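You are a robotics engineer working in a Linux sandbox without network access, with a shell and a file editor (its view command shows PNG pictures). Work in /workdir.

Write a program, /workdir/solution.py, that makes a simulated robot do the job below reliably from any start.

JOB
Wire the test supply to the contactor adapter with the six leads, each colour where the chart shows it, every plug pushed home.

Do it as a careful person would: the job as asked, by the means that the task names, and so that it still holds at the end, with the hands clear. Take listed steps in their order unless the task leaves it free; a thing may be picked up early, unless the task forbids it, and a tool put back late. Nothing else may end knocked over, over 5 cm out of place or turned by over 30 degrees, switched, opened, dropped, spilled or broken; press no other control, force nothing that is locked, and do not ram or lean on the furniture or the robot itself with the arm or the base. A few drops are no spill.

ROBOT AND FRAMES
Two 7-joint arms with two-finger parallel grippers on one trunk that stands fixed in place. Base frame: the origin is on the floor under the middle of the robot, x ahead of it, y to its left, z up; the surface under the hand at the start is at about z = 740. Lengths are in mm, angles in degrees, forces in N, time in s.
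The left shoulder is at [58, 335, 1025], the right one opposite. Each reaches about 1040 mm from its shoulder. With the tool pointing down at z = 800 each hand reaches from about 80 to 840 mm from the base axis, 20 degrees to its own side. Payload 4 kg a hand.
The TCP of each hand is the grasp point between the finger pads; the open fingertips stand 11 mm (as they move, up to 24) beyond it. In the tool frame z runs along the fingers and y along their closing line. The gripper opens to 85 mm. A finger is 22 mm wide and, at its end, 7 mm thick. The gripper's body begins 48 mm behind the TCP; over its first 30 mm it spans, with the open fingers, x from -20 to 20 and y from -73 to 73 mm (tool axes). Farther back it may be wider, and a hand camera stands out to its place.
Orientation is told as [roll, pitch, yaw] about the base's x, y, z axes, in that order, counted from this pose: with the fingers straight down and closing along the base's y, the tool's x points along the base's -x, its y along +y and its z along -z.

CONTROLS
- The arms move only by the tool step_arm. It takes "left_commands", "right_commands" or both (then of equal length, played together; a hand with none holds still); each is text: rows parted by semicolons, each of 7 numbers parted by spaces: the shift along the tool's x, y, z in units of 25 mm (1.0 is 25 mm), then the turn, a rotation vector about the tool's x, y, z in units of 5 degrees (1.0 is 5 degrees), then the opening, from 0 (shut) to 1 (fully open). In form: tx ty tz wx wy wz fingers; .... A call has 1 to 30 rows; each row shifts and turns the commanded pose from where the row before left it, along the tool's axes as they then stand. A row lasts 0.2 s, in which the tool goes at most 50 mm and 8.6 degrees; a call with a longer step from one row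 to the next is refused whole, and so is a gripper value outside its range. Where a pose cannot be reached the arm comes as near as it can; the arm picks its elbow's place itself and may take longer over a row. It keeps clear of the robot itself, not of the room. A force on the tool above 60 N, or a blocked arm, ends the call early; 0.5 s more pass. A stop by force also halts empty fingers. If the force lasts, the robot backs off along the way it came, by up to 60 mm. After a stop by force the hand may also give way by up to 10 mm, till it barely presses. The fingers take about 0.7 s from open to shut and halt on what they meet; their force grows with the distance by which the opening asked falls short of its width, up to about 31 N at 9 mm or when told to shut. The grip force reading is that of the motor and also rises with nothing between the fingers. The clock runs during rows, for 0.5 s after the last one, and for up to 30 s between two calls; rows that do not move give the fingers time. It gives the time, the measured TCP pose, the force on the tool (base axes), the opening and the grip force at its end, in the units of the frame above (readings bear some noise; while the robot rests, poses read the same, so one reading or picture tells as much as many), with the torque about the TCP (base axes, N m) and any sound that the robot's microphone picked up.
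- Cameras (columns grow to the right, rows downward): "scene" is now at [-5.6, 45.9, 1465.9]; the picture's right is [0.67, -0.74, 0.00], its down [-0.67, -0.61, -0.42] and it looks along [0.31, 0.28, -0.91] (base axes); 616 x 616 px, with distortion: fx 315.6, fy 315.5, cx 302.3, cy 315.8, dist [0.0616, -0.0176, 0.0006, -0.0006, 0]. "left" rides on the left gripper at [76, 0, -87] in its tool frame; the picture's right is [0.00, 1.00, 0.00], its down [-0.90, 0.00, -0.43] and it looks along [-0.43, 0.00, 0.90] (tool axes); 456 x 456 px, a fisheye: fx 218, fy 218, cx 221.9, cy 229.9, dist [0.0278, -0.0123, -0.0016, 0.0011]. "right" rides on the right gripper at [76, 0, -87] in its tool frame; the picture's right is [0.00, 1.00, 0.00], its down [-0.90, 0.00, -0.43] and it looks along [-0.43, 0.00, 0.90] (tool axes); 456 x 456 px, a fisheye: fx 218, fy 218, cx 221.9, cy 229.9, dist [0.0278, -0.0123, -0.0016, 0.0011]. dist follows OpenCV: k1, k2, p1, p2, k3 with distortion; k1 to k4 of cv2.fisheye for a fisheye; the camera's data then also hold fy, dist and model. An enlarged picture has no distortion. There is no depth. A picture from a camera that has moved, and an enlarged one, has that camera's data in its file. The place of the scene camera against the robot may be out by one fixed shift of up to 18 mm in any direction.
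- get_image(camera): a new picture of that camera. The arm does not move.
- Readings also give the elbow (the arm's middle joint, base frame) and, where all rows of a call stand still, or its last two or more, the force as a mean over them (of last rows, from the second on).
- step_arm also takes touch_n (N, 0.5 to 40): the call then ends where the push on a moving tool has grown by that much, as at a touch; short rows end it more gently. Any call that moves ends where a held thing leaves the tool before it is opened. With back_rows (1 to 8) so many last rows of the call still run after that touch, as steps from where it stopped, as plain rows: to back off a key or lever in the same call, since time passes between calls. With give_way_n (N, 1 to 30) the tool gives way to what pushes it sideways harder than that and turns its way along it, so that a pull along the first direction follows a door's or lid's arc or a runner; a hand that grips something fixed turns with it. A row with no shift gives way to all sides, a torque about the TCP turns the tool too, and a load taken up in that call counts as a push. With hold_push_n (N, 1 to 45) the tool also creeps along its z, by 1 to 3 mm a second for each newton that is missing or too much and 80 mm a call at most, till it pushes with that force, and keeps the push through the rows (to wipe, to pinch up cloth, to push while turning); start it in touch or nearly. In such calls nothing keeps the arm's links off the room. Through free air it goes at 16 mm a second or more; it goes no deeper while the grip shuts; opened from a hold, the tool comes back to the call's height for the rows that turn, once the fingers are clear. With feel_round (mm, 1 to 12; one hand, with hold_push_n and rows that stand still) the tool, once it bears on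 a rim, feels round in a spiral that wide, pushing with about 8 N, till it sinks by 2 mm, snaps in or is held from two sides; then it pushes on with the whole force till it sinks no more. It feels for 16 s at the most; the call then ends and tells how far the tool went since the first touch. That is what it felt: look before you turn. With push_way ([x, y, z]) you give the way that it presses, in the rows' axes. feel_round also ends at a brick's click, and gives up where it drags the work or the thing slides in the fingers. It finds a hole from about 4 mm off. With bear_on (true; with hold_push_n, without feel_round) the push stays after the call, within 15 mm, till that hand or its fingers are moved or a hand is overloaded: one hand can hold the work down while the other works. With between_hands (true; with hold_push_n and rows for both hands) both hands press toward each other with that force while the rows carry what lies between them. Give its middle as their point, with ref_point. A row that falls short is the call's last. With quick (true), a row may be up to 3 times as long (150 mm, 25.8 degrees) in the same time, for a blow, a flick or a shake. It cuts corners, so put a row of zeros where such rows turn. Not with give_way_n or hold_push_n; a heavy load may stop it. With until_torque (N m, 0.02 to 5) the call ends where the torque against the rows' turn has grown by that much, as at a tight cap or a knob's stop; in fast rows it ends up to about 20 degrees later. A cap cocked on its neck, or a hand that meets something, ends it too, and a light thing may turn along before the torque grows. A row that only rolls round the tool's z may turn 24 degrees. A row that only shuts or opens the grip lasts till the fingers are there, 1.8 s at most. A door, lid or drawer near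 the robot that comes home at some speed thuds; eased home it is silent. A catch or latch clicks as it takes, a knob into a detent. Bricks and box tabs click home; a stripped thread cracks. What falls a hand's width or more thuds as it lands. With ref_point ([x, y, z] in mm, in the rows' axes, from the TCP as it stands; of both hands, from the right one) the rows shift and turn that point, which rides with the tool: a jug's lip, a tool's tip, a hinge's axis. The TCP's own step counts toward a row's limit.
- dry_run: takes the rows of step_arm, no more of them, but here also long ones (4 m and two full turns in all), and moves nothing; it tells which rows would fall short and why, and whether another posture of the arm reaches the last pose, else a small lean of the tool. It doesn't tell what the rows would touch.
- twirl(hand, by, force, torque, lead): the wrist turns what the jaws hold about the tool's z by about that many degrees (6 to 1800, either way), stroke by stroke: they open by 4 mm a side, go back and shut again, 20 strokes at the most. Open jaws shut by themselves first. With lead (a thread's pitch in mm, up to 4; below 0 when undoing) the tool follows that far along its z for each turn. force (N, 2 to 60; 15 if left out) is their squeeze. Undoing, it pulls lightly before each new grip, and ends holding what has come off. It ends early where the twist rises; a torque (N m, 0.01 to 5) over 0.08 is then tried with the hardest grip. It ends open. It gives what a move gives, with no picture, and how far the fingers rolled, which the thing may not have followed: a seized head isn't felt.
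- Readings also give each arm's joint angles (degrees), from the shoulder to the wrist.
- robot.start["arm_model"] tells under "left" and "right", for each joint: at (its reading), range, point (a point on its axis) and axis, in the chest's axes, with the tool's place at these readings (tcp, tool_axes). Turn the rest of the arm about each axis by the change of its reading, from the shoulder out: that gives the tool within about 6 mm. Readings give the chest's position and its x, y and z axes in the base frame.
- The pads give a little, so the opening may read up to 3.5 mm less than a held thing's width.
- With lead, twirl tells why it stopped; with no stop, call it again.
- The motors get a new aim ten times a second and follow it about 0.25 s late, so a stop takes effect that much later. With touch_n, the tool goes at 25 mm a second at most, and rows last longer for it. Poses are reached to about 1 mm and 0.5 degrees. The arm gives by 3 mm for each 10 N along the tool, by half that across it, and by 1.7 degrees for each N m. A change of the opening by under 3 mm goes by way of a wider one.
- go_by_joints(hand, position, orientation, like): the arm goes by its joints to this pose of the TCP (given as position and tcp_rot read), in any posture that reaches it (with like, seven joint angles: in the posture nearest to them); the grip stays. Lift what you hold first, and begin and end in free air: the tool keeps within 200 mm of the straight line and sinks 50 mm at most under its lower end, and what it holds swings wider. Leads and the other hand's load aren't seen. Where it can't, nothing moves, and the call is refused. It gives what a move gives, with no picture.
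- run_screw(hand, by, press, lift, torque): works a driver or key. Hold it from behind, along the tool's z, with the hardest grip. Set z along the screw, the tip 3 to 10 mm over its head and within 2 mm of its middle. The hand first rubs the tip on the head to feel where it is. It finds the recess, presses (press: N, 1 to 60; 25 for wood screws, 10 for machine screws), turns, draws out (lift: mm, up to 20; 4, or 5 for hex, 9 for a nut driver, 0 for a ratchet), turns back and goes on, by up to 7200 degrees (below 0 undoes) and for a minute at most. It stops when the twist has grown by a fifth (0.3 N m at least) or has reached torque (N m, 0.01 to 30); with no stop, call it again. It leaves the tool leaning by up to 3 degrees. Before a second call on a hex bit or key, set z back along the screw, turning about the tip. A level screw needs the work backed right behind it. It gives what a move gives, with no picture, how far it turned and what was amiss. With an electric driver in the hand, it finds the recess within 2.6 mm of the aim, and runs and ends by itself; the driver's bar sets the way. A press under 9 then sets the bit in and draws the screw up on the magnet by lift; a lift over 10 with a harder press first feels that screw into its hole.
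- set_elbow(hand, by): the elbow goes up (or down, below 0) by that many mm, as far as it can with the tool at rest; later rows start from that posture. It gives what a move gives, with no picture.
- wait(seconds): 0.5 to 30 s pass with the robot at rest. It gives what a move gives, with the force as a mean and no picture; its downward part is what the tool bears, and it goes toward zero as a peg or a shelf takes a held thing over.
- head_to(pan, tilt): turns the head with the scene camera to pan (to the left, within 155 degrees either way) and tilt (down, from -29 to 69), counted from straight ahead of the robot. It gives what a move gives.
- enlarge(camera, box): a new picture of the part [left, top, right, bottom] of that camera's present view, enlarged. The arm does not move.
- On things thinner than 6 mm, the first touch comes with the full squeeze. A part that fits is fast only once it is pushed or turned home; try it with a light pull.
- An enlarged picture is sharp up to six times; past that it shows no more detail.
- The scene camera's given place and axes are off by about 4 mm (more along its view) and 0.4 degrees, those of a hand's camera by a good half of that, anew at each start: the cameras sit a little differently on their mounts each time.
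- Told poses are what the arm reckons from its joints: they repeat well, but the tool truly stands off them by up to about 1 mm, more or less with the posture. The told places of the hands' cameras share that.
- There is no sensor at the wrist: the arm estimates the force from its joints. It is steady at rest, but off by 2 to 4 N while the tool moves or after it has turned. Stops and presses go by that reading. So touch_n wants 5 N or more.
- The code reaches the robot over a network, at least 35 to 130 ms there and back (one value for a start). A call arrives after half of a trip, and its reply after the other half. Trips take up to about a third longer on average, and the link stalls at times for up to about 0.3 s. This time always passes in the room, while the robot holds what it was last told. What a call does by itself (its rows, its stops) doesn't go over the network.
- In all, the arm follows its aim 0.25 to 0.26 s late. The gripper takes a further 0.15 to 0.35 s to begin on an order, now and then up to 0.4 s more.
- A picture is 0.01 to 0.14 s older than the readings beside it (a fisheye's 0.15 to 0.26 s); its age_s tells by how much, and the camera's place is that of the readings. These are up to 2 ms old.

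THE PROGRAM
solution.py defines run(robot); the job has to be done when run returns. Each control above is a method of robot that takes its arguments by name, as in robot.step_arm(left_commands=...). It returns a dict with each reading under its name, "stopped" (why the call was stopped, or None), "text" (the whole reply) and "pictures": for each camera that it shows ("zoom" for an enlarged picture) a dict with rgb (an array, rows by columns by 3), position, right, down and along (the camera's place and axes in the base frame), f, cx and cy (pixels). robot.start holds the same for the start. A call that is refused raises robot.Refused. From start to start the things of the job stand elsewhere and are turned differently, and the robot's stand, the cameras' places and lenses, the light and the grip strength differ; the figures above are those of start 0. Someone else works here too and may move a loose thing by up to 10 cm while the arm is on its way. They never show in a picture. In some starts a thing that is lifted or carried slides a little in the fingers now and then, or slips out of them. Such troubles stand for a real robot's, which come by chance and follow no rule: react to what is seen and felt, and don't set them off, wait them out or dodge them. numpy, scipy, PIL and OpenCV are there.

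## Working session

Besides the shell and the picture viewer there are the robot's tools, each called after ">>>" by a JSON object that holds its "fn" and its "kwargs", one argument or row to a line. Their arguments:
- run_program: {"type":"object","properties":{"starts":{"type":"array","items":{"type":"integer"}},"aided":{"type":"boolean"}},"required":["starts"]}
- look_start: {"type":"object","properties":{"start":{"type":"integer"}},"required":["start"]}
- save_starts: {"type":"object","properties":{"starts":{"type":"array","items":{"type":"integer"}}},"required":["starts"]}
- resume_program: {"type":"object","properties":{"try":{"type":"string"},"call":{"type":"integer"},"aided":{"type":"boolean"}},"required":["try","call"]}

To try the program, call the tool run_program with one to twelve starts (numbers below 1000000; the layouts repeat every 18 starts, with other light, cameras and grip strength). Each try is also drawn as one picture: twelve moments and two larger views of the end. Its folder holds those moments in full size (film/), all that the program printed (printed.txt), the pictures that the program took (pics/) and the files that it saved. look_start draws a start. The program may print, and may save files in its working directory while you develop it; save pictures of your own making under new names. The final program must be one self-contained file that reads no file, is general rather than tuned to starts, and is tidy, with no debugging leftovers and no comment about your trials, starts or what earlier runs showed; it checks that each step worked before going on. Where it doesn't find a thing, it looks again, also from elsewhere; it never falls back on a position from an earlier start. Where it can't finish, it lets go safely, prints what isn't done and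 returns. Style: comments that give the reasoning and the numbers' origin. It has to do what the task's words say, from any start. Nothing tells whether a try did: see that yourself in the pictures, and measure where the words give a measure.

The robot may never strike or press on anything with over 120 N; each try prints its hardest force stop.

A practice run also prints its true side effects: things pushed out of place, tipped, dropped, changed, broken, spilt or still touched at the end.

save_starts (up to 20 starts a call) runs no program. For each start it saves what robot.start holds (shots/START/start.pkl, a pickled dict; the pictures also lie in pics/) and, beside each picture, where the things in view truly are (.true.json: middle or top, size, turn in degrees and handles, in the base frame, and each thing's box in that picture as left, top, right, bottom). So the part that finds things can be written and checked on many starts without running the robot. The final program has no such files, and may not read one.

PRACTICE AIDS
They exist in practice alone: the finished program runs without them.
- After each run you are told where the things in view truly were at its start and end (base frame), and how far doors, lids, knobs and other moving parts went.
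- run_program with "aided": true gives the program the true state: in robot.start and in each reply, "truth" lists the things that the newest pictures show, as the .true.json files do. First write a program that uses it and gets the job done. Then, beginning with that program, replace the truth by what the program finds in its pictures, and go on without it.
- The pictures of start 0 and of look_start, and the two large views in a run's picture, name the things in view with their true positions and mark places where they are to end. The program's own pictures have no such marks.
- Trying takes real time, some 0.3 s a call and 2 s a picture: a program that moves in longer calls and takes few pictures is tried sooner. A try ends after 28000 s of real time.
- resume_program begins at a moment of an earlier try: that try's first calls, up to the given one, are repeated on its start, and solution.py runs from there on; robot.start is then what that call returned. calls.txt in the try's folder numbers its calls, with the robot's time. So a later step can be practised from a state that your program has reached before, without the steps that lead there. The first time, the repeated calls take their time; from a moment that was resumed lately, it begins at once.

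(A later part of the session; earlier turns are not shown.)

```bash
cd /workdir && cat src/p5_plug.py src/p6_plan.py
```

```text
# --------------------------------------------------------------------------- plugs

# Each lead's colour as log(red / green), log(blue / green) and the log of its brightness
# against the light surfaces around it.
COLOURS = {"red": (0.88, -0.08, -0.65), "green": (-0.72, -0.49, -0.55), "blue": (-0.39, 0.49, -0.5),
           "brown": (0.28, -0.24, -0.7), "grey": (-0.02, 0.02, -0.2), "black": (-0.01, 0.0, -1.1)}
TABLE_TINT = (-0.13, -0.10)
SHADE = np.array([-0.045, -0.03, -0.4])      # an upright plug's flank is darker, and lit by the green table
# Along a plug from its tip: the pin ends at 14, the 13 mm thick body at 48, the sleeve at 58.
PIN, BODY_MIDDLE, PLUG_LENGTH, BODY_RADIUS = 14.0, 31.0, 58.0, 6.5


def _plug_outline():
    """Rows of (distance from the tip, radius, angle round the axis, taper).  Angles 0 and 180 are
    the flanks; points at other angles lie on the rim of an end face."""
    rows = []
    for angle in (0, 180):
        rows += [(s, 1.8, angle, 0) for s in (3, 6, 9)]
        rows += [(s, BODY_RADIUS, angle, 0) for s in np.linspace(17, 44, 16)]
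        rows += [(s, 5.0 + (48 - s) / 2, angle, -0.5) for s in (46, 47)]
        rows += [(s, 2.7 + (58 - s) * 0.11, angle, -0.11) for s in (50.5, 52.5, 54.5, 56.5)]
    rows += [(PIN, 5.2, -angle, 0) for angle in np.linspace(35, 145, 9)]
    rows += [(-0.3, 0.9, -angle, 0) for angle in (75, 90, 105)]
    rows += [(48, 5.0, angle, 0) for angle in (25, 31, 149, 155)]
    rows += [(PLUG_LENGTH, 2.7, angle, 0) for angle in (32, 148)]
    return np.array(rows, float)


PLUG_OUTLINE = _plug_outline()
ON_RIM = PLUG_OUTLINE[:, 2] % 180 != 0
# (distance from the tip, distance from the axis) of spots that show the plug's colour, and that do not
PLUG_INSIDE = np.array([(17, 3.5), (23, 4), (33, 3), (44, 3.5), (51, 1.5), (56, 0.5)])
PLUG_OUTSIDE = np.array([(9, 4), (19, 8.5), (31, 8.5), (43, 8.5), (52, 5.5), (58, 4.5)])


class Plug:
    """The middle of a plug's body, and its axis from the pin toward the cable."""

    def __init__(self, middle, axis):
        self.middle, self.axis = np.array(middle, float), unit(axis)

    def at(self, from_tip):
        return self.middle + np.multiply.outer(np.subtract(from_tip, BODY_MIDDLE), self.axis)

    def covers(self, point):
        return np.linalg.norm(self.at(np.arange(PIN, PLUG_LENGTH)) - point, axis=1).min() < 10

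    def seen_from(self, eye):
        """The line of sight, the way across the plug in the picture, and the way through it that
        points toward the cable in the picture."""
        sight = unit(self.middle - eye)
        across = unit(np.cross(self.axis, sight))
        return sight, across, np.cross(self.axis, across) * np.copysign(1, sight @ self.axis)

    def outline(self, eye):
        _, across, through = self.seen_from(eye)
        s, radius, angle, taper = (column[:, None] for column in PLUG_OUTLINE.T)
        centres = self.at(s[:, 0])
        through = through * np.sign(((centres - eye) @ self.axis) * ((self.middle - eye) @ self.axis))[:, None]
        cos, sin = np.cos(np.radians(angle)), np.sin(np.radians(angle))
        outward = cos * across + sin * through
        return centres + radius * outward, np.where(ON_RIM[:, None], cos * through - sin * across,
                                                    self.axis + taper * outward)


def tints(log_colours, light):
    """Colours in the terms of COLOURS."""
    red, green, blue = np.moveaxis(log_colours, -1, 0)
    return np.stack([red - green, blue - green, (red + green + blue) / 3 - light], -1)


def colour_gains(view, table):
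    """The factors that take a camera's colour cast out, given points of which most show bare table."""
    seen = view.sample(table, view.log_colours())[view.shows(table)]
    if len(seen) < len(table) / 4:
        return np.ones(3)
    # Casts reach 0.13, and show 7 % weaker in these logarithms than they are.
    red, blue = 1.07 * np.clip(TABLE_TINT - np.median(tints(seen, 0), 0)[:2], -0.2, 0.2)
    return np.exp(np.array([red, 0, blue]) - (red + blue) / 3)


def unlikeness(tint, colour):
    """How far tints are from a lead's colour; shade and gloss vary a tint by about 1 on this scale."""
    wanted = np.array(COLOURS[colour])
    hue, strength = unit(wanted[:2]), np.linalg.norm(wanted[:2])
    off = tint - wanted
    return np.sqrt((off[..., :2] @ hue / (0.08 + 0.3 * strength)) ** 2
                   + (off[..., :2] @ [-hue[1], hue[0]] / (0.08 + 0.1 * strength)) ** 2 + (off[..., 2] / 0.55) ** 2)


def off_table(tint, table):
    """How sure it is (0 to 1) that tints are neither the table's nor a shadow on it."""
    apart = np.maximum(np.linalg.norm((tint - table)[..., :2], axis=-1) / 0.06, (table[2] - tint[..., 2]) / 0.6)
    return 1 - 1 / (1 + apart ** 4)


def likeness(tint, colour, table=None):
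    """How sure it is (0 to 1) that tints are a lead's."""
    alike = 1 / (1 + (unlikeness(tint, colour) / 1.8) ** 4)
    return np.float32(alike if table is None else alike * off_table(tint, table))


def match_plug(view, colour, guesses, reach, shown=None, table=None, shade=0.0):
    """Slide each guess over the picture by up to `reach` (one value, or sideways and up) to where its
    outline and colour fit best; gives (score, plug), the best first."""
    shown = np.ones(len(ON_RIM), bool) if shown is None else shown
    scale = view.scale_at(np.mean([guess.middle for guess in guesses], 0))
    shrink = min(1.0, 1.6 / scale)                   # 1.6 pixels a mm are enough here
    image = cv2.resize(view.log_colours(0.5 * scale), None, fx=shrink, fy=shrink)
    tint = tints(image, np.percentile(image.mean(2), 75))
    alike = cv2.blur(likeness(tint - shade, colour, table), (3, 3))
    down, right = np.gradient(np.float32(tint * [2, 2, 1]), axis=(0, 1))
    edges = [np.tanh(np.linalg.norm(np.cos(a) * right + np.sin(a) * down, axis=2) / 0.06).astype(np.float32)
             for a in np.arange(8) * np.pi / 8]
    edges = [edges[k] - 0.5 * edges[k - 4] for k in range(8)]        # an edge the other way speaks against it
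    half = (np.broadcast_to(reach, 2) * scale * shrink).astype(int)

    def window(chart, uv):
        return cv2.getRectSubPix(chart, (2 * half + 1).tolist(), tuple((uv + 0.5) * shrink - 0.5))

    found = []
    for guess in guesses:
        uv, across = edge_lines(view, *guess.outline(view.place))
        ways = np.round(np.arctan2(across[:, 1], across[:, 0]) / (np.pi / 8)).astype(int) % 8
        flank = np.array([1, -1])[:, None, None] * guess.seen_from(view.place)[1]
        inside, outside = (view.pixels(guess.at(spots[:, 0]) + spots[:, 1:] * flank).reshape(-1, 2)
                           for spots in (PLUG_INSIDE, PLUG_OUTSIDE))
        score = (np.mean([window(edges[k], p) for k, p in zip(ways[shown], uv[shown])], 0).clip(0)
                 * np.mean([window(alike, p) for p in inside], 0)
                 * (1 - 0.6 * np.mean([window(alike, p) for p in outside], 0)))
        row, column = np.unravel_index(score.argmax(), score.shape)
        slide = view.axes[:, :2] @ ([column, row] - half) / (shrink * view.scale_at(guess.middle))
        found.append((score[row, column], Plug(guess.middle + slide, guess.axis)))
    return sorted(found, key=lambda f: -f[0])


def fit_plug(view, matches, ways, leans, shown=None):
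    """Refine matches and give the best with its merit, 1 for a flawless one.

    `ways` and `leans` are the likely changes of a plug's middle and of its axis.
    """
    shown = np.ones(len(ON_RIM), bool) if shown is None else shown
    fits = []
    for score, plug in matches:
        def changed(changes):
            return Plug(plug.middle + changes[:len(ways)] @ ways, plug.axis + changes[len(ways):] @ leans)

        changes, support = fit_outline(view, lambda c: [part[shown] for part in changed(c).outline(view.place)],
                                       np.ones(len(ways) + len(leans)), (1.5, 1.0, 0.6, 0.4))
        fits.append((changed(changes), support * np.sqrt(score)))
    return max(fits, key=lambda fit: fit[1])


def find_hanging_plug(view, colour, expected, reach):
    """A plug that hangs pin down within `reach` of a point."""
    sight, across, through = Plug(expected, UP).seen_from(view.place)
    far = np.linalg.norm(expected - view.place)
    guesses = [Plug(expected + deeper * sight, UP + lean * across)
               for deeper in np.arange(-reach, reach + 1, 0.05 * far) for lean in np.arange(-0.3, 0.31, 0.06)]
    matches = match_plug(view, colour, guesses, reach, shade=SHADE)[:4]
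    sight = unit(matches[0][1].middle - view.place)
    return fit_plug(view, matches, np.array([2 * across, 2 * UP, 8 * sight]), 0.05 * np.array([across, through]))


def find_held_plug(view, colour, expected):
    """The plug between a hand's pads, which keep its axis square to their closing line."""
    sight, across, through = expected.seen_from(view.place)
    # The plug dents the pads, so its flanks do not show where they touch.
    shown = ON_RIM | (np.abs(PLUG_OUTLINE[:, 0] - 35) > 10)
    guesses = [Plug(expected.middle + deeper * sight, expected.axis) for deeper in np.arange(-21, 16, 3.0)]
    return fit_plug(view, match_plug(view, colour, guesses, (6, 14), shown, shade=SHADE),
                    np.array([2 * across, 2 * expected.axis, 4 * sight]),
                    np.array([0.005 * across, 0.1 * through]), shown)


def plug_rise(view, colour, socket):
    """How far a plug stands above its seat in a socket, or infinity if it is not there."""
    seated = Plug(socket + (BODY_MIDDLE - PIN) * UP, UP)
    sight, across, _ = seated.seen_from(view.place)
    matches = match_plug(view, colour, [seated], 9)
    plug, _ = fit_plug(view, matches, np.array([across, UP]), 0.02 * np.array([across]))
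    _, aside, rise = np.linalg.solve(np.column_stack([sight, across, UP]), plug.middle - seated.middle)
    # A plug behind cables still scores about 0.2; a cable alone can, too, but seldom right over the socket.
    return rise if matches[0][0] > 0.17 and abs(aside) < 4 else np.inf


def table_map(view, middle, reach):
    """A level grid about a point, its tints and the table's tint, which is the most common one."""
    grid = level_grid(middle, reach, 1.0)
    colours = view.sample(grid, view.log_colours(0.7 * view.scale_at(middle)))
    tint = tints(colours, np.percentile(colours.mean(2), 75))
    some = tint[::5, ::5][view.shows(grid[::5, ::5]) & (tint[::5, ::5, 2] > -0.5)]
    # The boxes' grey can fill as much of a picture as the table, but is less green.
    greenish = some[np.abs(some[:, :2] - TABLE_TINT).max(1) < 0.08]
    return grid, tint, np.median(greenish, 0) if len(greenish) else np.array([*TABLE_TINT, 0])


def find_lying_plugs(view, colour, near, reach, height=TABLE_Z):
    """The plugs of one lead that lie within `reach` of a point, the clearest first (two at most).

    Each carries `clutter`: the share of a finger's room to its right and left that something else takes up.
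    """
    grid, tint, table = table_map(view, np.array([*near[:2], height + BODY_RADIUS]), reach)
    thick = cv2.blur(likeness(tint, colour, table) * view.shows(grid, 8), (9, 9))
    slim = thick - cv2.blur(thick, (41, 41))
    colours = view.log_colours()
    light = np.percentile(view.sample(grid[::5, ::5], colours).mean(2), 75)
    found = []
    for spot in peaks(slim, 14, 8):
        if slim[spot] < 0.3 or any(merit > 0.6 and plug.covers(grid[spot]) for merit, plug in found):
            continue
        guesses = [Plug(grid[spot], level(heading)) for heading in np.arange(0, 360, 7.5)]
        matches = [(score, Plug(view.onto(plug.middle, grid[spot][2]), plug.axis))
                   for score, plug in match_plug(view, colour, guesses, 16, table=table)[:2]]
        if matches[0][0] < 0.2:
            continue
        plug, merit = fit_plug(view, matches, 2 * np.eye(3)[:2], 0.06 * np.cross([UP], matches[0][1].axis))
        merit = max(merit, matches[0][0] - 0.1)      # in a soft picture a grey plug has hardly a sharp edge
        strips = np.outer(np.arange(-21, 22), np.cross(UP, plug.axis))[:, None] + plug.at(np.arange(18, 45, 2))
        strips = tints(view.sample(strips, colours), light)
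        own = np.median(strips[17:-17], (0, 1))
        if merit > 0.35 and min(COLOURS, key=lambda name: unlikeness(own, name)) == colour:
            plug.clutter = off_table(np.stack([strips[:12], strips[-12:]]), table).mean((1, 2))
            found.append((merit, plug))
    found = [plug for _, plug in sorted(found, key=lambda f: -f[0])]
    return found[:1] + [plug for plug in found[1:] if not found[0].covers(plug.middle)][:1]


def read_chart(view, bench):
    """The colour of each socket's disc on the chart, {hand: six colours}, or None.

    The chart shows both boxes from above, so its two rows of six discs are the two rows of sockets.
    """
    flat = level_grid(np.zeros(3), 280, 1.0)[130:-130]
    grid = bench.chart_foot - flat[..., :1] * bench.axes[1] + (150 - flat[..., 1:2]) * bench.chart_up
    colours = view.sample(grid, view.log_colours())
    spokes = level(np.arange(0, 360, 15.0))[:, :2]
    # A disc is about 30 mm across; its lettering and its wire spoil the contrast on a few spokes.
    discs = np.max([np.sort([(moved(colours, (radius + 2.5) * spoke) - moved(colours, (radius - 2) * spoke)).mean(2)
                             for spoke in spokes], 0)[4] for radius in (13, 14.5, 16)], 0)
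    spots = np.array(peaks(discs, 30, 12))
    if discs[tuple(spots.T)].min() < 0.08:
        return None
    rows = spots[spots[:, 0].argsort()].reshape(2, 6, 2)
    rows = np.take_along_axis(rows, rows[..., 1:].argsort(1), 1)
    if np.ptp(rows[..., 0], axis=1).max() > 50 or np.ptp(rows[0, :, 1] - rows[1, :, 1]) > 30:
        return None
    wiring = {}
    for hand, box in zip(HANDS, (rows[:, :3], rows[:, 3:])):
        seen = []
        for spot in box.reshape(-1, 2):
            ink, paper = (np.median(colours[tuple(np.clip(np.round(spot + radius * spokes).astype(int), 0,
                                                          np.array(discs.shape) - 1).T)], 0) for radius in (11.5, 20))
            seen.append(tints(ink - paper, 0))
        cost = np.array([[unlikeness(tint, colour) for colour in COLOURS] for tint in seen])
        pairs = optimize.linear_sum_assignment(cost)       # each box takes each colour once
        if cost[pairs].max() > 3:
            return None
        wiring[hand] = [list(COLOURS)[i] for i in pairs[1]]
    return wiring


# --------------------------------------------------------------------------- where the hands work

# How a hand holds a plug: as taken off the table, ready for a socket, or meant so but badly.
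FLAT, UPRIGHT, ASKEW = "flat", "upright", "askew"
# An upright plug is held with the hand leaning by TILT, the least at which the cable passes the
# hand's back, and GRIP_AT from its tip, which leaves the pads 11 mm above the box when it is home.
TILT, GRIP_AT = 40.0, 40.0
# For each way of holding one plug: the hand's tilt that sends the cable out clear of it, and how
# far ahead of and below the hand the other plug's grip point then hangs.
HANGING = {FLAT: (30.0, 73.0, 305.0), UPRIGHT: (18.0, 42.0, 286.0), ASKEW: (18.0, 42.0, 286.0)}


class Stance:
    """One hand's poses at the station: the place in front of the boxes where plugs are taken out
    of the air.  It has one heading for that, and one for holding the lead up for the other hand."""

    def __init__(self, station, outward, low_heading, high_heading):
        def at(heading, back, up, tilt):
            return pose(station - back * level(heading) + up * UP, heading, tilt)

        self.catching = at(low_heading, 0, 0, TILT)
        self.watching = at(low_heading, 36, 10, TILT)
        self.waiting = at(low_heading, 85, 30, TILT)
        self.holding = {how: at(high_heading, ahead, below, tilt) for how, (tilt, ahead, below) in HANGING.items()}
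        self.overlooking = shifted(at(low_heading, 0, 160, 35), 70 * outward)
        # Where the hands pass each other; leaning so, the cable between them sags away from them.
        self.abreast = shifted(at((low_heading + high_heading) / 2, 55, 150, 22), 68 * outward)


def choose_station(arms, bench, rolls):
    """The station and both hands' stances, such that the arms are at ease and keep clear of each other."""
    options, front = [], min(bench.local(panel.middle)[0] for panel in bench.panels.values())
    for left in (-100, -50, 0, 50, 100):
        # So high that the hands see a plug against the boxes' white tops, not the adapter's grey front.
        station, stances = bench.point(front - 110, left, 58), {hand: [] for hand in HANDS}
        for hand, swing, more in itertools.product(HANDS, range(0, 71, 10), (0, 15)):
            arm, roll, heading = arms[hand], rolls[hand], bench.heading - SIDE[hand] * swing
            stance = Stance(station, SIDE[hand] * bench.axes[1], heading, heading - SIDE[hand] * more)
            strains, balls = zip(*(arm.easiest(p, roll) for p in (
                stance.watching, stance.abreast, stance.holding[FLAT], stance.holding[UPRIGHT])))
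            if max(strains) < STRAIN_LIMIT:
                # On the way down the wrist comes near to straight, which no single pose shows.
                down = arm.track(arm.easy_postures(stance.abreast, roll),
                                 path_through([stance.abreast, stance.catching]))[1][-1]
                cost = np.sort(down)[:5].mean() + max(strains) + (swing / 60) ** 2 + more / 40
                stances[hand].append((cost, stance, balls[0], balls[1], np.vstack(balls[2:])))
        for a, b in itertools.product(*stances.values()):
            gap = min(gap_between(mine, yours) for mine, yours in zip(a[2:], b[:1:-1]))
            options.append((a[0] + b[0] + max(0, 65 - gap) / 8 + (left / 120) ** 2, station, a[1], b[1]))
    if not options:
        raise Trouble("the arms cannot both reach the place in front of the boxes")
    _, station, *stances = min(options, key=lambda option: option[0])
    return station, dict(zip(HANDS, stances))


class Approaches:
    """What each heading of the hand costs at each socket, given the plugs that stand around it."""

    SWINGS = np.arange(-68, 69, 4.0)

    def __init__(self, arms, bench):
        self.strain, self.gap, self.gap_to = {}, {}, {}
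        sockets = list(itertools.product(HANDS, range(6)))
        for hand, index in sockets:
            panel = bench.panels[hand]
            poses = np.array([pose(panel.sockets[index] + (GRIP_AT - PIN) * UP, panel.heading + swing, TILT)
                              for swing in self.SWINGS])
            balls = hand_balls(tcp_of(poses), tool_axes(poses))
            self.gap[hand, index] = bench.gap(balls)
            self.gap_to[hand, index] = {other: bench.plug_gap(balls, *other) for other in sockets}
            for roll in (1, -1):
                # A hand may have to lean 6 degrees more, and best comes a little from its own side.
                strains = [arms[hand].easiest(p + [0, 0, 30, 0, 6], roll)[0] for p in poses]
                self.strain[hand, index, roll] = strains + ((self.SWINGS + 12 * SIDE[hand]) / 40) ** 2
        # The last joint's stops lie where the camera faces the shoulder, which is near all poses with
        # an upright plug.  Each arm keeps to one side of the stops for the whole job.
        self.rolls = {hand: min((1, -1), key=lambda roll: sum(
            np.minimum(self.strain[hand, index, roll], STRAIN_LIMIT).mean() for index in range(6))) for hand in HANDS}

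    def best(self, socket, filled):
        """The cost and the heading (from the panel's) of the best approach."""
        gap = np.min([self.gap[socket]] + [self.gap_to[socket][other] for other in filled if other != socket], 0)
        cost = self.strain[(*socket, self.rolls[socket[0]])] + (np.maximum(0, 10 - gap) / 4) ** 2
        return cost.min(), self.SWINGS[cost.argmin()]

    def order(self, wiring):
        """The order of the colours in which seated plugs are least in the way."""
        def cost(colours):
            sockets = [(hand, wiring[hand].index(colour)) for colour in colours for hand in HANDS]
            return sum(self.best(socket, sockets[:k])[0] for k, socket in enumerate(sockets))

        return min(itertools.permutations(COLOURS), key=cost)


def lying_grips(plug, bench, filled):
    """Poses that take a lying plug from above, each with the gap that the hand then has to the things
    around.  The camera is over the pin, so that the cable leaves by the hand's free side."""
    # The finger on a crowded side keeps close to the plug: 3.5 of its 5 mm of play may go.
    middle = plug.middle - 3.5 * np.tanh(4 * np.diff(plug.clutter)) * np.cross(UP, plug.axis)
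    for tilt in (0, -12, -24, -36, 15, 30):
        # The pads' lowest corner passes the plug's axis by 4.5 mm, 2 mm clear of the table.
        lowest = (PAD_END - GRIP[2]) * np.cos(np.radians(tilt)) + PAD_HALF * abs(np.sin(np.radians(tilt)))
        grip = pose(middle + (lowest - 4.5) * UP, heading_of(plug.axis), tilt)
        balls = hand_balls(tcp_of(grip), tool_axes(grip))
        balls[:, 2] = np.maximum(balls[:, 2], middle[2] + balls[:, 3] + 12)   # what it lies on is no obstacle
        yield grip, bench.gap(balls, filled)
```

```bash
cd /workdir && sed -n 1,340p src/p7_job.py
```

```text
# --------------------------------------------------------------------------- the job

BOX = {"left": "supply", "right": "adapter"}
MISHAPS = 10         # so many steps may fail with one lead before it is given up


def attempt(step, *arguments):
    """Run a step; tells whether it worked, and prints why not."""
    try:
        step(*arguments)
    except Trouble as trouble:
        print(f"Setback: {trouble}.")
        return False
    return True


class Job:
    def __init__(self, robot):
        self.body = Body(robot)
        self.bench = self.wiring = self.station = self.stances = self.approaches = None
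        self.rests = {}
        self.first_sight = None  # the scene camera's picture of the bare boxes, and the panels in it
        self.surveyed = {}       # hand: its panel as the scene camera last saw it
        self.scene_errors = {}   # hand: how far from that its own camera finds the panel
        self.sighted = set()     # the hands that have measured their panel from close by
        self.filled = set()      # (hand, index) of the sockets that hold a plug
        self.lying = {}          # colour: its plugs as last seen on the table
        self.in_hand = {}        # hand: its upright plug in the tool frame

    def socket_of(self, hand, colour):
        return hand, self.wiring[hand].index(colour)

    # Looking around

    def survey(self):
        """Find the boxes, read the chart and plan where the hands will work."""
        body = self.body
        view, first_pan = body.lenses["scene"], body.reading["head pan, tilt"][0]
        for pan in (0, 40, -40, None):
            for guess in spot_panels(view)[:2]:
                self.choose_rests(guess.middle)
                self.rest(*HANDS)
                close = body.zoom("scene", guess.middle, 260)
                panels = find_panels(close, guess.middle)
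                if panels:
                    self.bench, self.first_sight = Bench(panels), (close, panels)
                    self.surveyed = dict(self.bench.panels)
                    self.wiring = read_chart(body.zoom("scene", self.bench.point(160, 0, 100), 260), self.bench)
                if self.wiring:
                    table = np.array([self.bench.point(back, left, -45)
                                      for back in range(-260, -70, 10) for left in range(-250, 350, 10)])
                    body.gains = {camera: colour_gains(first, table) for camera, first in body.first_views.items()}
                    self.plan()
                    return
            if pan is not None:
                view = body.look_toward(first_pan + pan)
        raise Trouble("the boxes or the chart were not found")

    def plan(self):
        self.body.room_gap = self.room_gap
        self.choose_rests(self.bench.middle)
        self.approaches = Approaches(self.body.arms, self.bench)
        self.station, self.stances = choose_station(self.body.arms, self.bench, self.approaches.rolls)

    def choose_rests(self, work):
        """At rest a hand is beside the work and so high that it hides nothing from the scene camera."""
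        for hand, side in SIDE.items():
            aside = np.clip(side * work[1] + 440, 330, 700)
            place = np.array([420 - 0.35 * (aside - 330), side * aside, 1170])
            # With the camera facing away from the shoulder, the last joint is in the middle of its range.
            self.rests[hand] = pose(place, heading_of(self.body.arms[hand].shoulder - place), 0)

    def follow_boxes(self):
        """With the hands at rest, see whether a box has been shifted: they stand loose."""
        (before, panels), view = self.first_sight, self.body.zoom("scene", self.bench.middle, 260)
        for hand, panel in zip(HANDS, panels):
            now = follow_panel(before, view, panel, SIDE[hand])
            if now and np.abs(now.sockets - self.surveyed[hand].sockets).max() > 5:
                self.surveyed[hand] = now
                self.bench.panels[hand] = Panel(now.middle + self.scene_errors.get(hand, 0), now.heading)
                self.sighted.discard(hand)
                self.plan()

    def find_lead(self, colour):
        """Look for a lead with the scene camera: where it was last seen, then all over the bench."""
        places = [self.bench.point(-190, left, -45) for left in (-10, -250, 230)]
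        if self.lying.get(colour):
            places.insert(0, self.lying[colour][0].middle)
        searches = [(place, TABLE_Z) for place in places] + [(self.bench.middle, SOCKET_Z)]
        searches += [(self.bench.point(back, left, -45), TABLE_Z)
                     for back, left in ((-150, 110), (-150, -130), (-150, 450), (-30, 330), (-30, -300))]
        found = []
        for place, height in searches:
            view = self.body.zoom("scene", place, 170)
            plugs = find_lying_plugs(view, colour, place, 200, height)
            found += [plug for plug in plugs if not any(known.covers(plug.middle) for known in found)]
            if len(plugs) == 2 or len(found) >= 2:
                return plugs if len(plugs) == 2 else found[:2]
        if not found:
            self.body.look_toward(heading_of(self.bench.middle))
            raise Trouble(f"the {colour} lead was not found")
        return found

    # Getting about

    def is_at(self, hand, goal):
        return np.abs(change_between(self.body.aim[hand], goal)).max() < 4

    def room_gap(self, hand, balls):
        """The gap between an arm's balls and the things on the bench, or a lead that hangs from the other."""
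        gap, other = self.bench.gap(balls, self.filled), OTHER[hand]
        if list(self.body.holds) == [other] and self.is_at(other, self.stances[other].holding[self.body.holds[other]]):
            gap = np.minimum(gap, gap_between(balls, rod(self.station - 30 * UP, self.station + 240 * UP, 20, 10)))
        return gap

    def rest(self, *hands):
        """Take empty hands up and out of the way."""
        body = self.body
        for hand in sorted(hands, key=lambda h: -body.aim[h][2]):
            if body.aim[hand][2] < 900:      # among plugs and cables
                self.get_clear(hand)
            for tries in itertools.count():
                if self.is_at(hand, self.rests[hand]):
                    break
                try:
                    body.reach(hand, self.rests[hand], stray=np.inf if tries else STRAY)
                except NoWay:
                    if tries == 4:
                        raise
                    self.withdraw(hand, 80, [UP] if tries > 1 and body.aim[hand][2] < 1100 else None)

    def get_clear(self, hand):
        """Take an empty hand out from among the cables, feeling for a snag.

        A cable that has fallen over a knuckle wedges behind it when the hand rises.  It slides off
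        when it pulls across the hand: so the hand stays low, stands upright and goes back and aside,
        farther than a loop reaches (140 mm), before it rises.
        """
        body, bench = self.body, self.bench
        if bench.local(body.aim[hand][:3])[0] < bench.local(self.station)[0] + 55:     # not over the boxes
            self.withdraw(hand, 70, touch_n=6)
            return
        self.withdraw(hand, 32, [k * UP - level(body.aim[hand][3]) for k in (0.15, 1.2)], touch_n=8)
        start = body.aim[hand]
        front = start[:3] - np.clip(bench.local(start[:3])[0] + 110, 60, 90) * bench.axes[0]
        for side, least_tilt in ((1, 0), (0.3, -16), (1 if body.holds else -1, 0), (0, 40)):
            aside = 85 * side * SIDE[hand] * bench.axes[1]
            tilt = min(range(least_tilt, 41, 8), key=lambda t: t / 16 + body.arms[hand].easiest(
                pose(front + aside + 50 * UP, start[3], t), self.approaches.rolls[hand])[0])    # as the reach allows
            goals = [pose(front + share * aside + up * UP, start[3], tilt) for up in (0, 25, 50) for share in (1, 0.6)]
            rising = [UP + aside / 200, UP + aside / 200 - 0.4 * bench.axes[0], UP - 0.5 * bench.axes[0]]
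            if self.take_freest(hand, goals, touch_n=6) and self.withdraw(hand, 110, rising, touch_n=6):
                return
            body.glide({hand: start}, touch_n=8)
        self.withdraw(hand, 150, [UP])       # pulled straight up, a plug comes out before its box is dragged

    def take_freest(self, hand, goals, **options):
        """Move a hand straight to the first of some goals, unless the way to another is freer."""
        body = self.body
        gaps = [body.room_gap(hand, hand_balls(tcp_of(goal), tool_axes(goal))) for goal in goals]
        costs = [body.cost_of([{hand: goal}]) + k / 2 + max(0, min(25, max(gaps) - 10) - gaps[k])
                 for k, goal in enumerate(goals)]
        return body.glide({hand: goals[np.argmin(costs)]}, 0.6, **options)

    def withdraw(self, hand, distance, ways=None, **options):
        """Move a hand back from where it is, by the first of some ways unless another is freer."""
        body = self.body
        back, out = -tool_axes(body.aim[hand])[:, 2], unit(self.rests[hand][:3] + UP - body.aim[hand][:3])
        ways = ways or (back + UP, UP, out + UP, out, out * [1, 1, 0.01])
        # Near the shoulder a leaning hand folds the elbow to its stop, so it may also stand up.
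        return self.take_freest(hand, [shifted(body.aim[hand], distance * unit(way)) * [1, 1, 1, 1, lean]
                                       for way in ways for lean in (1, 1 - distance / 160)], **options)

    def travel(self, hand, goal, then, roll=0):
        """Bring an empty hand to a pose; by way of a place above it if there is no direct way."""
        body = self.body
        try:
            body.reach(hand, goal, then, roll)
        except NoWay:
            halfway = change_between(goal, self.rests[hand]) / 2
            vias = [goal + halfway * [1, 1, 1, 0, 1], shifted(goal, 120 * UP), goal + halfway, self.rests[hand]]
            costs = [next(body.ways_to(hand, via, [goal, *then], roll))[0] for via in vias]
            body.reach(hand, vias[np.argmin(costs)], [goal, *then] if min(costs) < STRAIN_LIMIT else (), roll)
            body.reach(hand, goal, then, roll)

    def carry(self, *moves):
        """Straight moves of both hands while they hold the lead."""
        body = self.body
        for done, goals in enumerate(moves):
            try:
                body.prepare(*moves[done:])
                body.glide(goals, ease=0.5)
            except NoWay:        # then one after the other, first the hand whose move slackens the lead
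                for hand in sorted(goals, key=lambda h: np.linalg.norm((goals[h] - body.aim[OTHER[h]])[:3])):
                    body.reach(hand, goals[hand], (), self.approaches.rolls[hand], stray=50)

    # Poses at the sockets

    def over_socket(self, hand, colour, up, back=0.0, tilt=TILT):
        """The pose that holds an upright plug's tip `up` over its socket."""
        socket, panel = self.socket_of(hand, colour), self.bench.panels[hand]
        heading = panel.heading + self.approaches.best(socket, self.filled)[1]
        return pose(panel.sockets[socket[1]] + (GRIP_AT + up) * UP - back * level(heading), heading, tilt)

    def spread(self, hand, colour):
        """Over the boxes, above the cables that are in, and clear of the other arm at its socket.

        As far as the arm's reach allows, the plug leans toward the chart, so that the cable falls
        that way and leaves the sockets in front free.
        """
        arms, rolls, other = self.body.arms, self.approaches.rolls, OTHER[hand]
        over = {h: self.over_socket(h, colour, 125, 35) for h in HANDS}
        missing = max(0, 210 - np.linalg.norm(over["left"][:3] - over["right"][:3]))
        place = over[hand][:3] + SIDE[hand] * missing / 2 * self.bench.axes[1]
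        at_socket = arms[other].easiest(self.over_socket(other, colour, 0), rolls[other])[1]

        def cost(option):
            strain, balls = arms[hand].easiest(option, rolls[hand])
            return (strain + max(0, 70 - gap_between(balls, at_socket)) / 10
                    + (option[4] + abs(option[3] - over[hand][3]) / 2) / 10)

        return min((pose(place, over[hand][3] + swing, tilt)
                    for swing in range(-30, 31, 10) for tilt in (15, 22, 29, 36)), key=cost)

    # Taking up a lead

    def lift_off(self, hand, free_plug):
        """The pose that holds a flat plug with the cable nearly taut, as straight over the other's tip
        as the arm can come."""
        arm, home = self.body.arms[hand], self.stances[hand].holding[FLAT]
        home = shifted(home, (free_plug.middle[2] - 20 - self.station[2]) * UP)
        out = (free_plug.at(0) - self.station) * [1, 1, 0]
        return next((p for p in (shifted(home, share * out) for share in np.linspace(1, 0.2, 9))
                     if max(arm.easiest(shifted(p, up * UP), self.approaches.rolls[hand])[0] for up in (0, 90)) < 3), home)

    def choose_plug(self, plugs, hands):
        """The hand and plug for the easiest pick, with its pose and the lead's other plug."""
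        options = []
        for hand, (plug, other) in itertools.product(hands, zip(plugs, plugs[::-1])):
            arm = self.body.arms[hand]
            own_side = SIDE[hand] * (plug.middle - self.station) @ self.bench.axes[1]
            for grip, gap in lying_grips(plug, self.bench, self.filled):
                strain = max(arm.easiest(p)[0] for p in (grip, shifted(grip, 130 * UP)))
                options.append((strain + 12 * plug.clutter.mean() + (max(0, 16 - gap) / 4) ** 2
                                + abs(grip[4]) / 24 - own_side / 150, gap, hand, plug, grip, other))
        _, gap, *choice = min(options, key=lambda option: option[0])
        if gap < -4:
            raise Trouble("there is no room for the hand beside the plugs")
        return choice

    def pick_up(self, colour):
        """Take a lead off the table by one plug and let the other hang at the station."""
        body = self.body
        self.lying[colour] = self.find_lead(colour)
        hand, plug, grip, other = self.choose_plug(self.lying[colour], HANDS)
        body.opening[hand] = AJAR
        # The lead may be moved meanwhile, so the hand looks twice on its way down.
        for height, reach in ((130, 140), (45, 75)):
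            self.travel(hand, shifted(grip, height * UP), [grip])
            plugs = find_lying_plugs(body.zoom(hand, plug.middle, reach), colour, plug.middle, reach,
                                     TABLE_Z if plug.middle[2] < SOCKET_Z else SOCKET_Z)
            if height == 45:
                other = next((p for p in plugs if not p.covers(plug.middle)), other)
                plugs = [p for p in plugs if p.covers(plug.middle) and p.axis @ plug.axis > 0.9]
            if not plugs:
                raise Trouble(f"the {colour} plug is not where it was seen")
            _, plug, grip, second = self.choose_plug(plugs, [hand])
            other = other if second is plug else second
        body.count_from_here(hand)
        body.glide({hand: shifted(grip, 16 * UP)}, 0.4)
        if not body.glide({hand: grip}, 0.8, touch_n=8) and body.pose(hand)[2] > grip[2] + 3.5:
            body.nudge(hand, -3.5 * UP)          # bearing on it, the opening fingers wipe it aside
            body.set_fingers(hand, 48)
            raise Trouble(f"the fingers met something beside the {colour} plug")
        body.grip(hand, FLAT)
        body.nudge(hand, 110 * UP, 1.0, ease=0.5)
        start, holding = self.lift_off(hand, other), self.stances[hand].holding[FLAT]
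        body.reach(hand, start, [shifted(start, 90 * UP)], self.approaches.rolls[hand], stray=70)
        self.draw(hand, shifted(start, 90 * UP))
        body.prepare({hand: holding})
        body.glide({hand: holding}, 3.2, ease=1)

    def grip_seated(self, hand, colour, higher=0.0):
        """Take hold of a plug in its socket.  Others may hide it, so the fingers tell whether it is there."""
        body = self.body
        body.opening[hand] = AJAR
        grip = self.over_socket(hand, colour, higher - PIN)
        self.travel(hand, self.over_socket(hand, colour, 70, 70), [grip], self.approaches.rolls[hand])
        body.glide({hand: self.over_socket(hand, colour, 25, 30)}, 0.8, rest=1)
        body.count_from_here(hand)
        body.glide({hand: grip}, 1.0)
        try:
            self.grip_in_socket(hand)
        except EmptyHand:
            self.filled.discard(self.socket_of(hand, colour))
            raise

    def grip_in_socket(self, hand):
        """Shut on a plug that cannot give way, and go where it draws the hand: a side load jams the pin."""
        before = self.body.pose(hand)
        self.body.grip(hand, UPRIGHT)
        self.body.nudge(hand, (self.body.pose(hand) - before)[:3] * [1.2, 1.2, 0])

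    def pull_out(self, hand, colour):
        """Take a seated plug out again, so that its partner can hang at the station."""
        body = self.body
        for holder in list(body.holds):
            self.draw(holder, self.spread(holder, colour))
        self.rest(hand)
        self.grip_seated(hand, colour)
        self.filled.discard(self.socket_of(hand, colour))
        body.nudge(hand, 50 * UP, 1.2, rest=2)
        self.sight_held(hand, colour, fresh=True)
        self.draw(hand, self.spread(hand, colour) if len(body.holds) == 2 else self.over_socket(hand, colour, 90, 35))

    def draw(self, hand, goal):
        """Move a hand with a lead at 25 mm/s, feeling for a snag.  So slowly, a lying plug also
        stands up and leaves the table without a swing."""
        body, start = self.body, self.body.aim[hand][:3]
        if not body.glide({hand: goal}, min(5.0, np.linalg.norm(goal[:3] - start) / 25), touch_n=7):
            back = start - body.aim[hand][:3]
            body.nudge(hand, back * 30 / max(30, np.linalg.norm(back)), 0.6)
            self.put_down()
            raise Trouble("the lead snagged")

    def raise_lead(self, hand):
        """Bring the only hand that holds the lead to where the free plug hangs at the station."""
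        body, goal = self.body, self.stances[hand].holding[self.body.holds[hand]]
        if self.is_at(hand, goal):
            return
        self.rest(OTHER[hand])
        # By way of a higher place, since the free plug may lie among the seated ones.
        roll = self.approaches.rolls[hand]
        high = next((p for p in (shifted(goal, up * UP) for up in (50, 35, 20))
                     if body.arms[hand].easiest(p, roll)[0] < 3), goal)
        try:
            body.prepare({hand: high}, {hand: goal})
        except NoWay:
            body.reach(hand, high, [goal], roll, stray=70)
        self.draw(hand, high)
```

```bash
cd /workdir && sed -n 340,670p src/p7_job.py; cat src/p8_run.py; sed -n 28,45p src/p2_body.py
```

```text
        self.draw(hand, high)
        body.glide({hand: goal}, 2.2, ease=1)

    def put_down(self):
        """Lay the lead on the table under the station and let go."""
        body = self.body
        *lower, hand = sorted(body.holds, key=lambda h: body.aim[h][2])
        for other in lower:
            body.let_go(other)
        above = self.stances[hand].abreast
        try:
            self.rest(OTHER[hand])
            if self.bench.local(body.aim[hand][:3])[0] > self.bench.local(self.station)[0]:
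                # From over the boxes, where the lead's other end may be fast, it goes low and gently.
                body.glide({hand: shifted(above, -70 * UP)}, touch_n=7)
            else:
                body.reach(hand, above, stray=60)
        finally:             # even from the wrong place, the lead is lowered rather than dropped
            if hand in body.holds:
                body.nudge(hand, (TABLE_Z + 45 - body.aim[hand][2]) * UP, touch_n=8)
                body.let_go(hand, 40)

    # Taking a plug out of the air

    def sight_hanging(self, hand, colour, expected, reach):
        """Where to grip the hanging plug, or None."""
        for wider in (reach, 85):
            middle = expected + (BODY_MIDDLE - GRIP_AT) * UP
            plug, merit = find_hanging_plug(self.body.zoom(hand, middle, wider + 32), colour, middle, wider)
            if merit > 0.38:
                return plug.at(GRIP_AT)
        return None

    def sight_held(self, hand, colour, fresh=False):
        """The plug in a hand as its camera sees it now, and that picture."""
        tcp, axes = self.body.tool(hand)
        if fresh:
            self.in_hand[hand] = Plug(GRIP + (BODY_MIDDLE - GRIP_AT) * UP @ axes, UP @ axes)
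        expected = Plug(tcp + axes @ self.in_hand[hand].middle, axes @ (self.in_hand[hand].axis * [1, 0, 1]))
        view = self.body.zoom(hand, expected.at(24), 47)
        plug, merit = find_held_plug(view, colour, expected)
        # One picture gives the lean toward the camera only to about 3 degrees, so it is averaged.
        plug = Plug(plug.middle, plug.axis + expected.axis * (not fresh)) if merit > 0.33 else expected
        self.in_hand[hand] = Plug((plug.middle - tcp) @ axes, plug.axis @ axes)
        return plug, view

    def check_grip(self, hand, colour):
        """An upright plug must sit well in the pads and stand out far enough to go home."""
        plug, axes = self.in_hand[hand], tool_axes(pose((0, 0, 0), 0, TILT))
        ahead, _, above = axes @ (plug.at(GRIP_AT) - GRIP)
        if not (-11 < ahead < 8 and -7 < above < 6 and abs((axes @ plug.axis)[0]) < np.sin(np.radians(14))):
            self.body.holds[hand] = ASKEW
            raise Trouble(f"the {colour} plug sits askew in the {hand} hand")

    def catch(self, hand, colour):
        """Take the plug that hangs in front of, or between, a hand's open fingers."""
        body, stance, seen = self.body, self.stances[hand], []
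        for _ in range(9):
            expected = np.mean(seen[-3:], 0) if seen else self.station
            place = self.sight_hanging(hand, colour, expected, 25 if seen else 40)
            if place is None:
                if self.is_at(hand, stance.watching):
                    raise Trouble(f"the free {colour} plug does not hang at the station")
                body.opening[hand], seen = 70, []        # a finger may hide it
                body.glide({hand: stance.watching}, 1.0, rest=3)
                continue
            if seen and np.linalg.norm(place - body.pose(hand)[:3]) < 3.5:
                break
            seen.append(place)           # a swinging plug is awaited in the middle of its swing
            body.count_from_here(hand)
            body.glide({hand: pose(np.mean(seen[-3:], 0), *stance.catching[3:])}, 0.6, ease=0.5, rest=1)
        body.grip(hand, UPRIGHT)
        self.sight_held(hand, colour, fresh=True)
        self.check_grip(hand, colour)

    def catch_free_plug(self, colour):
        (holder,) = self.body.holds
        hand, stance = OTHER[holder], self.stances[OTHER[holder]]
        self.raise_lead(holder)
        self.body.set_fingers(hand, 55)
        self.travel(hand, stance.waiting, [stance.watching, stance.catching], self.approaches.rolls[hand])
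        self.body.glide({hand: stance.watching}, 0.6)
        self.catch(hand, colour)

    def take_anew(self, hand, colour):
        """Let a hand's plug hang from the other hand, and take it again upright."""
        body, stances, other = self.body, self.stances, OTHER[hand]
        moves = [{h: stances[h].abreast for h in HANDS}] if body.aim[hand][2] > body.aim[other][2] - 200 else []
        # A flat plug lies across the hand: its cable end has to come under the other hand.
        low = stances[hand].catching
        self.carry(*moves, {other: stances[other].holding[body.holds[other]],
                            hand: shifted(low, -14 * (body.holds[hand] == FLAT) * level(low[3]))})
        body.let_go(hand, 48)
        self.catch(hand, colour)

    # Plugging in

    def sight_panel(self, hand):
        """Correct a panel's place with its hand's camera."""
        panel = self.bench.panels[hand]
        free = 6 - sum(owner == hand for owner, _ in self.filled)
        # With few sockets free the search stays under half their spacing, lest one be taken for the next.
        panel, rings = fit_panel(self.body.zoom(hand, panel.middle, 95), panel, 34 if free == 6 else 19)
        if rings >= 0.5 * free:
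            self.bench.panels[hand] = panel
            self.scene_errors.setdefault(hand, panel.middle - self.surveyed[hand].middle)
            self.sighted.add(hand)
        elif free == 6:
            raise Trouble(f"the {BOX[hand]}'s sockets are not where they were seen")

    def line_up(self, hand, colour):
        """Bring the plug upright with its tip 4 mm over the socket; gives the tip's height, and
        whether any socket showed where it should."""
        body, index = self.body, self.socket_of(hand, colour)[1]
        for look in range(4):
            plug, view = self.sight_held(hand, colour)
            self.check_grip(hand, colour)
            panel, rings = fit_panel(view, self.bench.panels[hand], 3)
            if look and rings > 0.6:
                self.bench.panels[hand] = panel
            goal = body.pose(hand)
            lean = np.degrees(np.arcsin(plug.axis @ level(goal[3])))
            if abs(lean) > 4:            # a picture gives the lean to about 2.5 degrees
                goal[4] = np.clip(goal[4] + lean, TILT - 8, TILT + 8)
            tip = tcp_of(goal) + tool_axes(goal) @ self.in_hand[hand].at(0)
            miss = self.bench.panels[hand].sockets[index] + 4 * UP - tip
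            goal = shifted(goal, miss)
            body.count_from_here(hand)
            body.glide({hand: goal}, 0.2 + np.linalg.norm(miss) / 70, rest=1)
            if np.linalg.norm(miss) < 2:
                break
        return 4 + body.pose(hand)[2] - goal[2], rings > 0.6

    def press(self, hand, depth):
        """Tell the hand to go down, then take the load off.

        The leaning hand gives by 0.55 mm for each newton, so going 10 mm too far presses with 18 N.
        """
        body = self.body
        slack = body.aim[hand][2] - body.pose(hand)[2]
        body.nudge(hand, -depth * UP, depth / 20)
        body.nudge(hand, (body.pose(hand)[2] + slack - body.aim[hand][2]) * UP)

    def find_hole(self, hand, colour):
        """Get the pin a few mm into its socket; gives the hand's height with the tip on the rim."""
        body = self.body
        for _ in range(3):
            height, in_place = self.line_up(hand, colour)
            rim = body.pose(hand)[2] - height
            self.press(hand, height + 6)         # the first 8 mm take 3 N; a pin that missed stays on the rim
            if rim - body.pose(hand)[2] < 2.8:
                body.play({hand: np.zeros((3, 6))}, hold_push_n=14, feel_round=4,
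                          push_way=(-UP @ body.told[hand][1]).tolist())
                body.count_from_here(hand)
                body.check_holds()
            if rim - body.pose(hand)[2] >= 2.8:
                return rim
            body.nudge(hand, 10 * UP, rest=1)
            if not in_place:
                break
        else:
            body.holds[hand] = ASKEW
        self.sighted.discard(hand)
        raise Trouble(f"the {colour} plug did not enter the {BOX[hand]}")

    def plug_in(self, hand, colour):
        body, before = self.body, self.body.snapped

        def home():
            return body.snapped > before

        try:
            rim = self.find_hole(hand, colour)
            for again in range(4):
                if again and not home():
                    # A plug held askew stops short; set free, it stands up straight in its socket.
                    body.let_go(hand)
                    self.grip_in_socket(hand)
                if not home():       # the last 6 mm take 10 N
                    self.press(hand, np.clip(PIN - rim + body.pose(hand)[2], 0, PIN) + 10 + again)
            if not home():
                body.holds[hand] = ASKEW
                raise Trouble(f"the {colour} plug did not snap home in the {BOX[hand]}")
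        except Trouble:
            if hand in body.holds:
                body.nudge(hand, 40 * UP, 1.0)
            elif home():
                self.filled.add(self.socket_of(hand, colour))
            raise
        self.filled.add(self.socket_of(hand, colour))
        self.leave_plug(hand)

    def leave_plug(self, hand):
        self.body.let_go(hand)
        self.rest(hand)

    def carry_over(self, colour):
        """Take both upright plugs from the station to over the boxes."""
        moves = [{hand: self.spread(hand, colour) for hand in HANDS}]
        if abs(self.body.aim["left"][2] - self.body.aim["right"][2]) > 200:
            moves.insert(0, {hand: self.stances[hand].abreast for hand in HANDS})
        self.carry(*moves)

    def connect(self, hand, colour):
        """From over the boxes, seat a hand's plug and take the hand away."""
        if hand not in self.sighted:
            self.sight_panel(hand)
        near = {hand: self.over_socket(hand, colour, 35)}
        self.body.prepare(near, {hand: self.over_socket(hand, colour, -PIN)})
        self.body.glide(near, ease=0.5)
        self.plug_in(hand, colour)

    # The whole job

    def next_step(self, colour):
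        """Whatever brings a lead nearer to its sockets from the state that it is in."""
        body = self.body
        seated = [hand for hand in HANDS if self.socket_of(hand, colour) in self.filled]
        unready = [hand for hand, how in body.holds.items() if how != UPRIGHT]
        if not body.holds:
            self.rest(*HANDS)
            self.follow_boxes()
        if seated and body.holds and not unready:
            self.connect(OTHER[seated[0]], colour)
        elif seated:
            self.pull_out(seated[0], colour)
        elif not body.holds:
            self.pick_up(colour)
        elif len(body.holds) == 1:
            self.catch_free_plug(colour)
        elif unready:
            self.take_anew(min(unready, key=lambda hand: body.aim[hand][2]), colour)
        else:
            self.carry_over(colour)
            self.connect("right", colour)

    def is_wired(self, colour):
        return all(self.socket_of(hand, colour) in self.filled for hand in HANDS)

    def wire(self, colour):
        """Take one lead from wherever it is to both its sockets; it ends with empty hands."""
        body, mishaps, stuck = self.body, 0, 0
        for _ in range(5 * MISHAPS):
            if self.is_wired(colour) or mishaps == MISHAPS:
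                break
            holds = dict(body.holds)
            # A step that has failed twice without changing anything will not work from here.
            worked = attempt(self.put_down) if stuck >= 2 and holds else attempt(self.next_step, colour)
            mishaps += not worked
            stuck = 0 if worked or holds != body.holds else stuck + 1
        if body.holds and not attempt(self.put_down):
            for hand in list(body.holds):
                body.let_go(hand)

    def measure_rises(self, camera, rises):
        """Add to each plug's list how far above the others a camera sees it."""
        if camera in HANDS:
            self.travel(camera, self.stances[camera].overlooking, (), self.approaches.rolls[camera])
        panels = self.bench.panels if camera in HANDS else self.surveyed
        view = self.body.zoom(camera, np.mean([panel.middle for panel in panels.values()], 0) + 25 * UP, 150)
        seen = [plug_rise(view, self.wiring[hand][index], panels[hand].sockets[index]) for hand, index in rises]
        for socket, rise in zip(rises, seen):
            rises[socket].append(rise - np.median([0, *filter(np.isfinite, seen)]))

    def inspect(self):
        """Look at the seated plugs and press the doubtful ones again; gives the sockets where that failed.

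        A picture gives a rise to about 1 mm unless something hides the plug, so one view of it
        in its seat clears a plug, except while a pop is unexplained.
        """
        body, rises = self.body, {socket: [] for socket in self.filled}

        def doubtful(socket):
            if body.snapped < len(self.filled):
                return max(rises[socket]) > 2
            return np.abs(rises[socket]).min() > 4

        if attempt(self.rest, *HANDS):
            attempt(self.follow_boxes)
        self.measure_rises("scene", rises)
        for hand in HANDS:
            if body.snapped < len(self.filled) or any(map(doubtful, rises)):
                attempt(self.measure_rises, hand, rises)
                attempt(self.rest, hand)
        return {socket for socket in sorted(rises, key=lambda s: -np.clip(rises[s], 0, 9).sum())
                if doubtful(socket) and not attempt(self.push_home, *socket)}

    def push_home(self, hand, index):
        """Press a plug once more, held so high that its whole pin could still go in."""
        body, before = self.body, self.body.snapped
        try:
            self.grip_seated(hand, self.wiring[hand][index], 5)
            for _ in range(4):
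                height = body.pose(hand)[2]
                self.press(hand, 12)
                if body.snapped > before or height - body.pose(hand)[2] < 1.5:
                    break
                body.let_go(hand)
                self.grip_in_socket(hand)
        finally:
            self.leave_plug(hand)

    def wire_all(self):
        """Wire the leads, and inspect them after any pop and at the end; gives the sockets that are
        not in order."""
        body, failures = self.body, dict.fromkeys(self.approaches.order(self.wiring), 0)

        def to_do():
            return [colour for colour, count in failures.items() if count < 3 and not self.is_wired(colour)]

        for _ in range(8):
            body.snapped = len(self.filled)
            while to_do() and body.snapped >= len(self.filled):
                colour = min(to_do(), key=failures.get)
                self.wire(colour)
                failures[colour] += not self.is_wired(colour)
            failed = self.inspect()
            if not (failed or to_do() or body.snapped < len(self.filled)):
                break
        attempt(self.rest, *HANDS)
        return sorted(failed | set(itertools.product(HANDS, range(6))) - self.filled)


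def run(robot):
    job = Job(robot)
    if not attempt(job.survey):
        print("Not done: no lead is wired.")
        return
    faults = job.wire_all()
    for hand, index in faults:
        print(f"Not done: the {job.wiring[hand][index]} plug is not known to be home in the {BOX[hand]}.")
    if not faults:
        print("All twelve plugs snapped home and stand where the chart shows them.")
    return cost.max(0) - cost[0]


class Body:
    """The robot: keeps its last readings, the pose that each hand was told to take, and what it holds."""

    def __init__(self, robot):
        self.robot, self.reading = robot, robot.start
        chest = np.array(robot.start["chest position"])
        self.arms = {hand: Arm(robot.start["arm_model"][hand], chest) for hand in HANDS}
        self.opening = {hand: min(FULL_OPEN, self.width(hand)) for hand in HANDS}
        self.holds = {}          # hand: how it holds a plug
        self.snapped = 0         # plugs home by ear: each snaps into its seat and pops out of it
        self.room_gap = lambda hand, balls: (balls[..., 2] - balls[..., 3] - TABLE_Z).min(-1)
        self.aim, self.told, self.mounts, self.mount_errors = {}, {}, {}, {}
        self.first_views, self.lenses, self.gains = {}, {}, {}
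        for camera in ("scene", *HANDS):
            picture = robot.start["pictures"].get(camera) or robot.get_image(camera=camera)["pictures"][camera]
```

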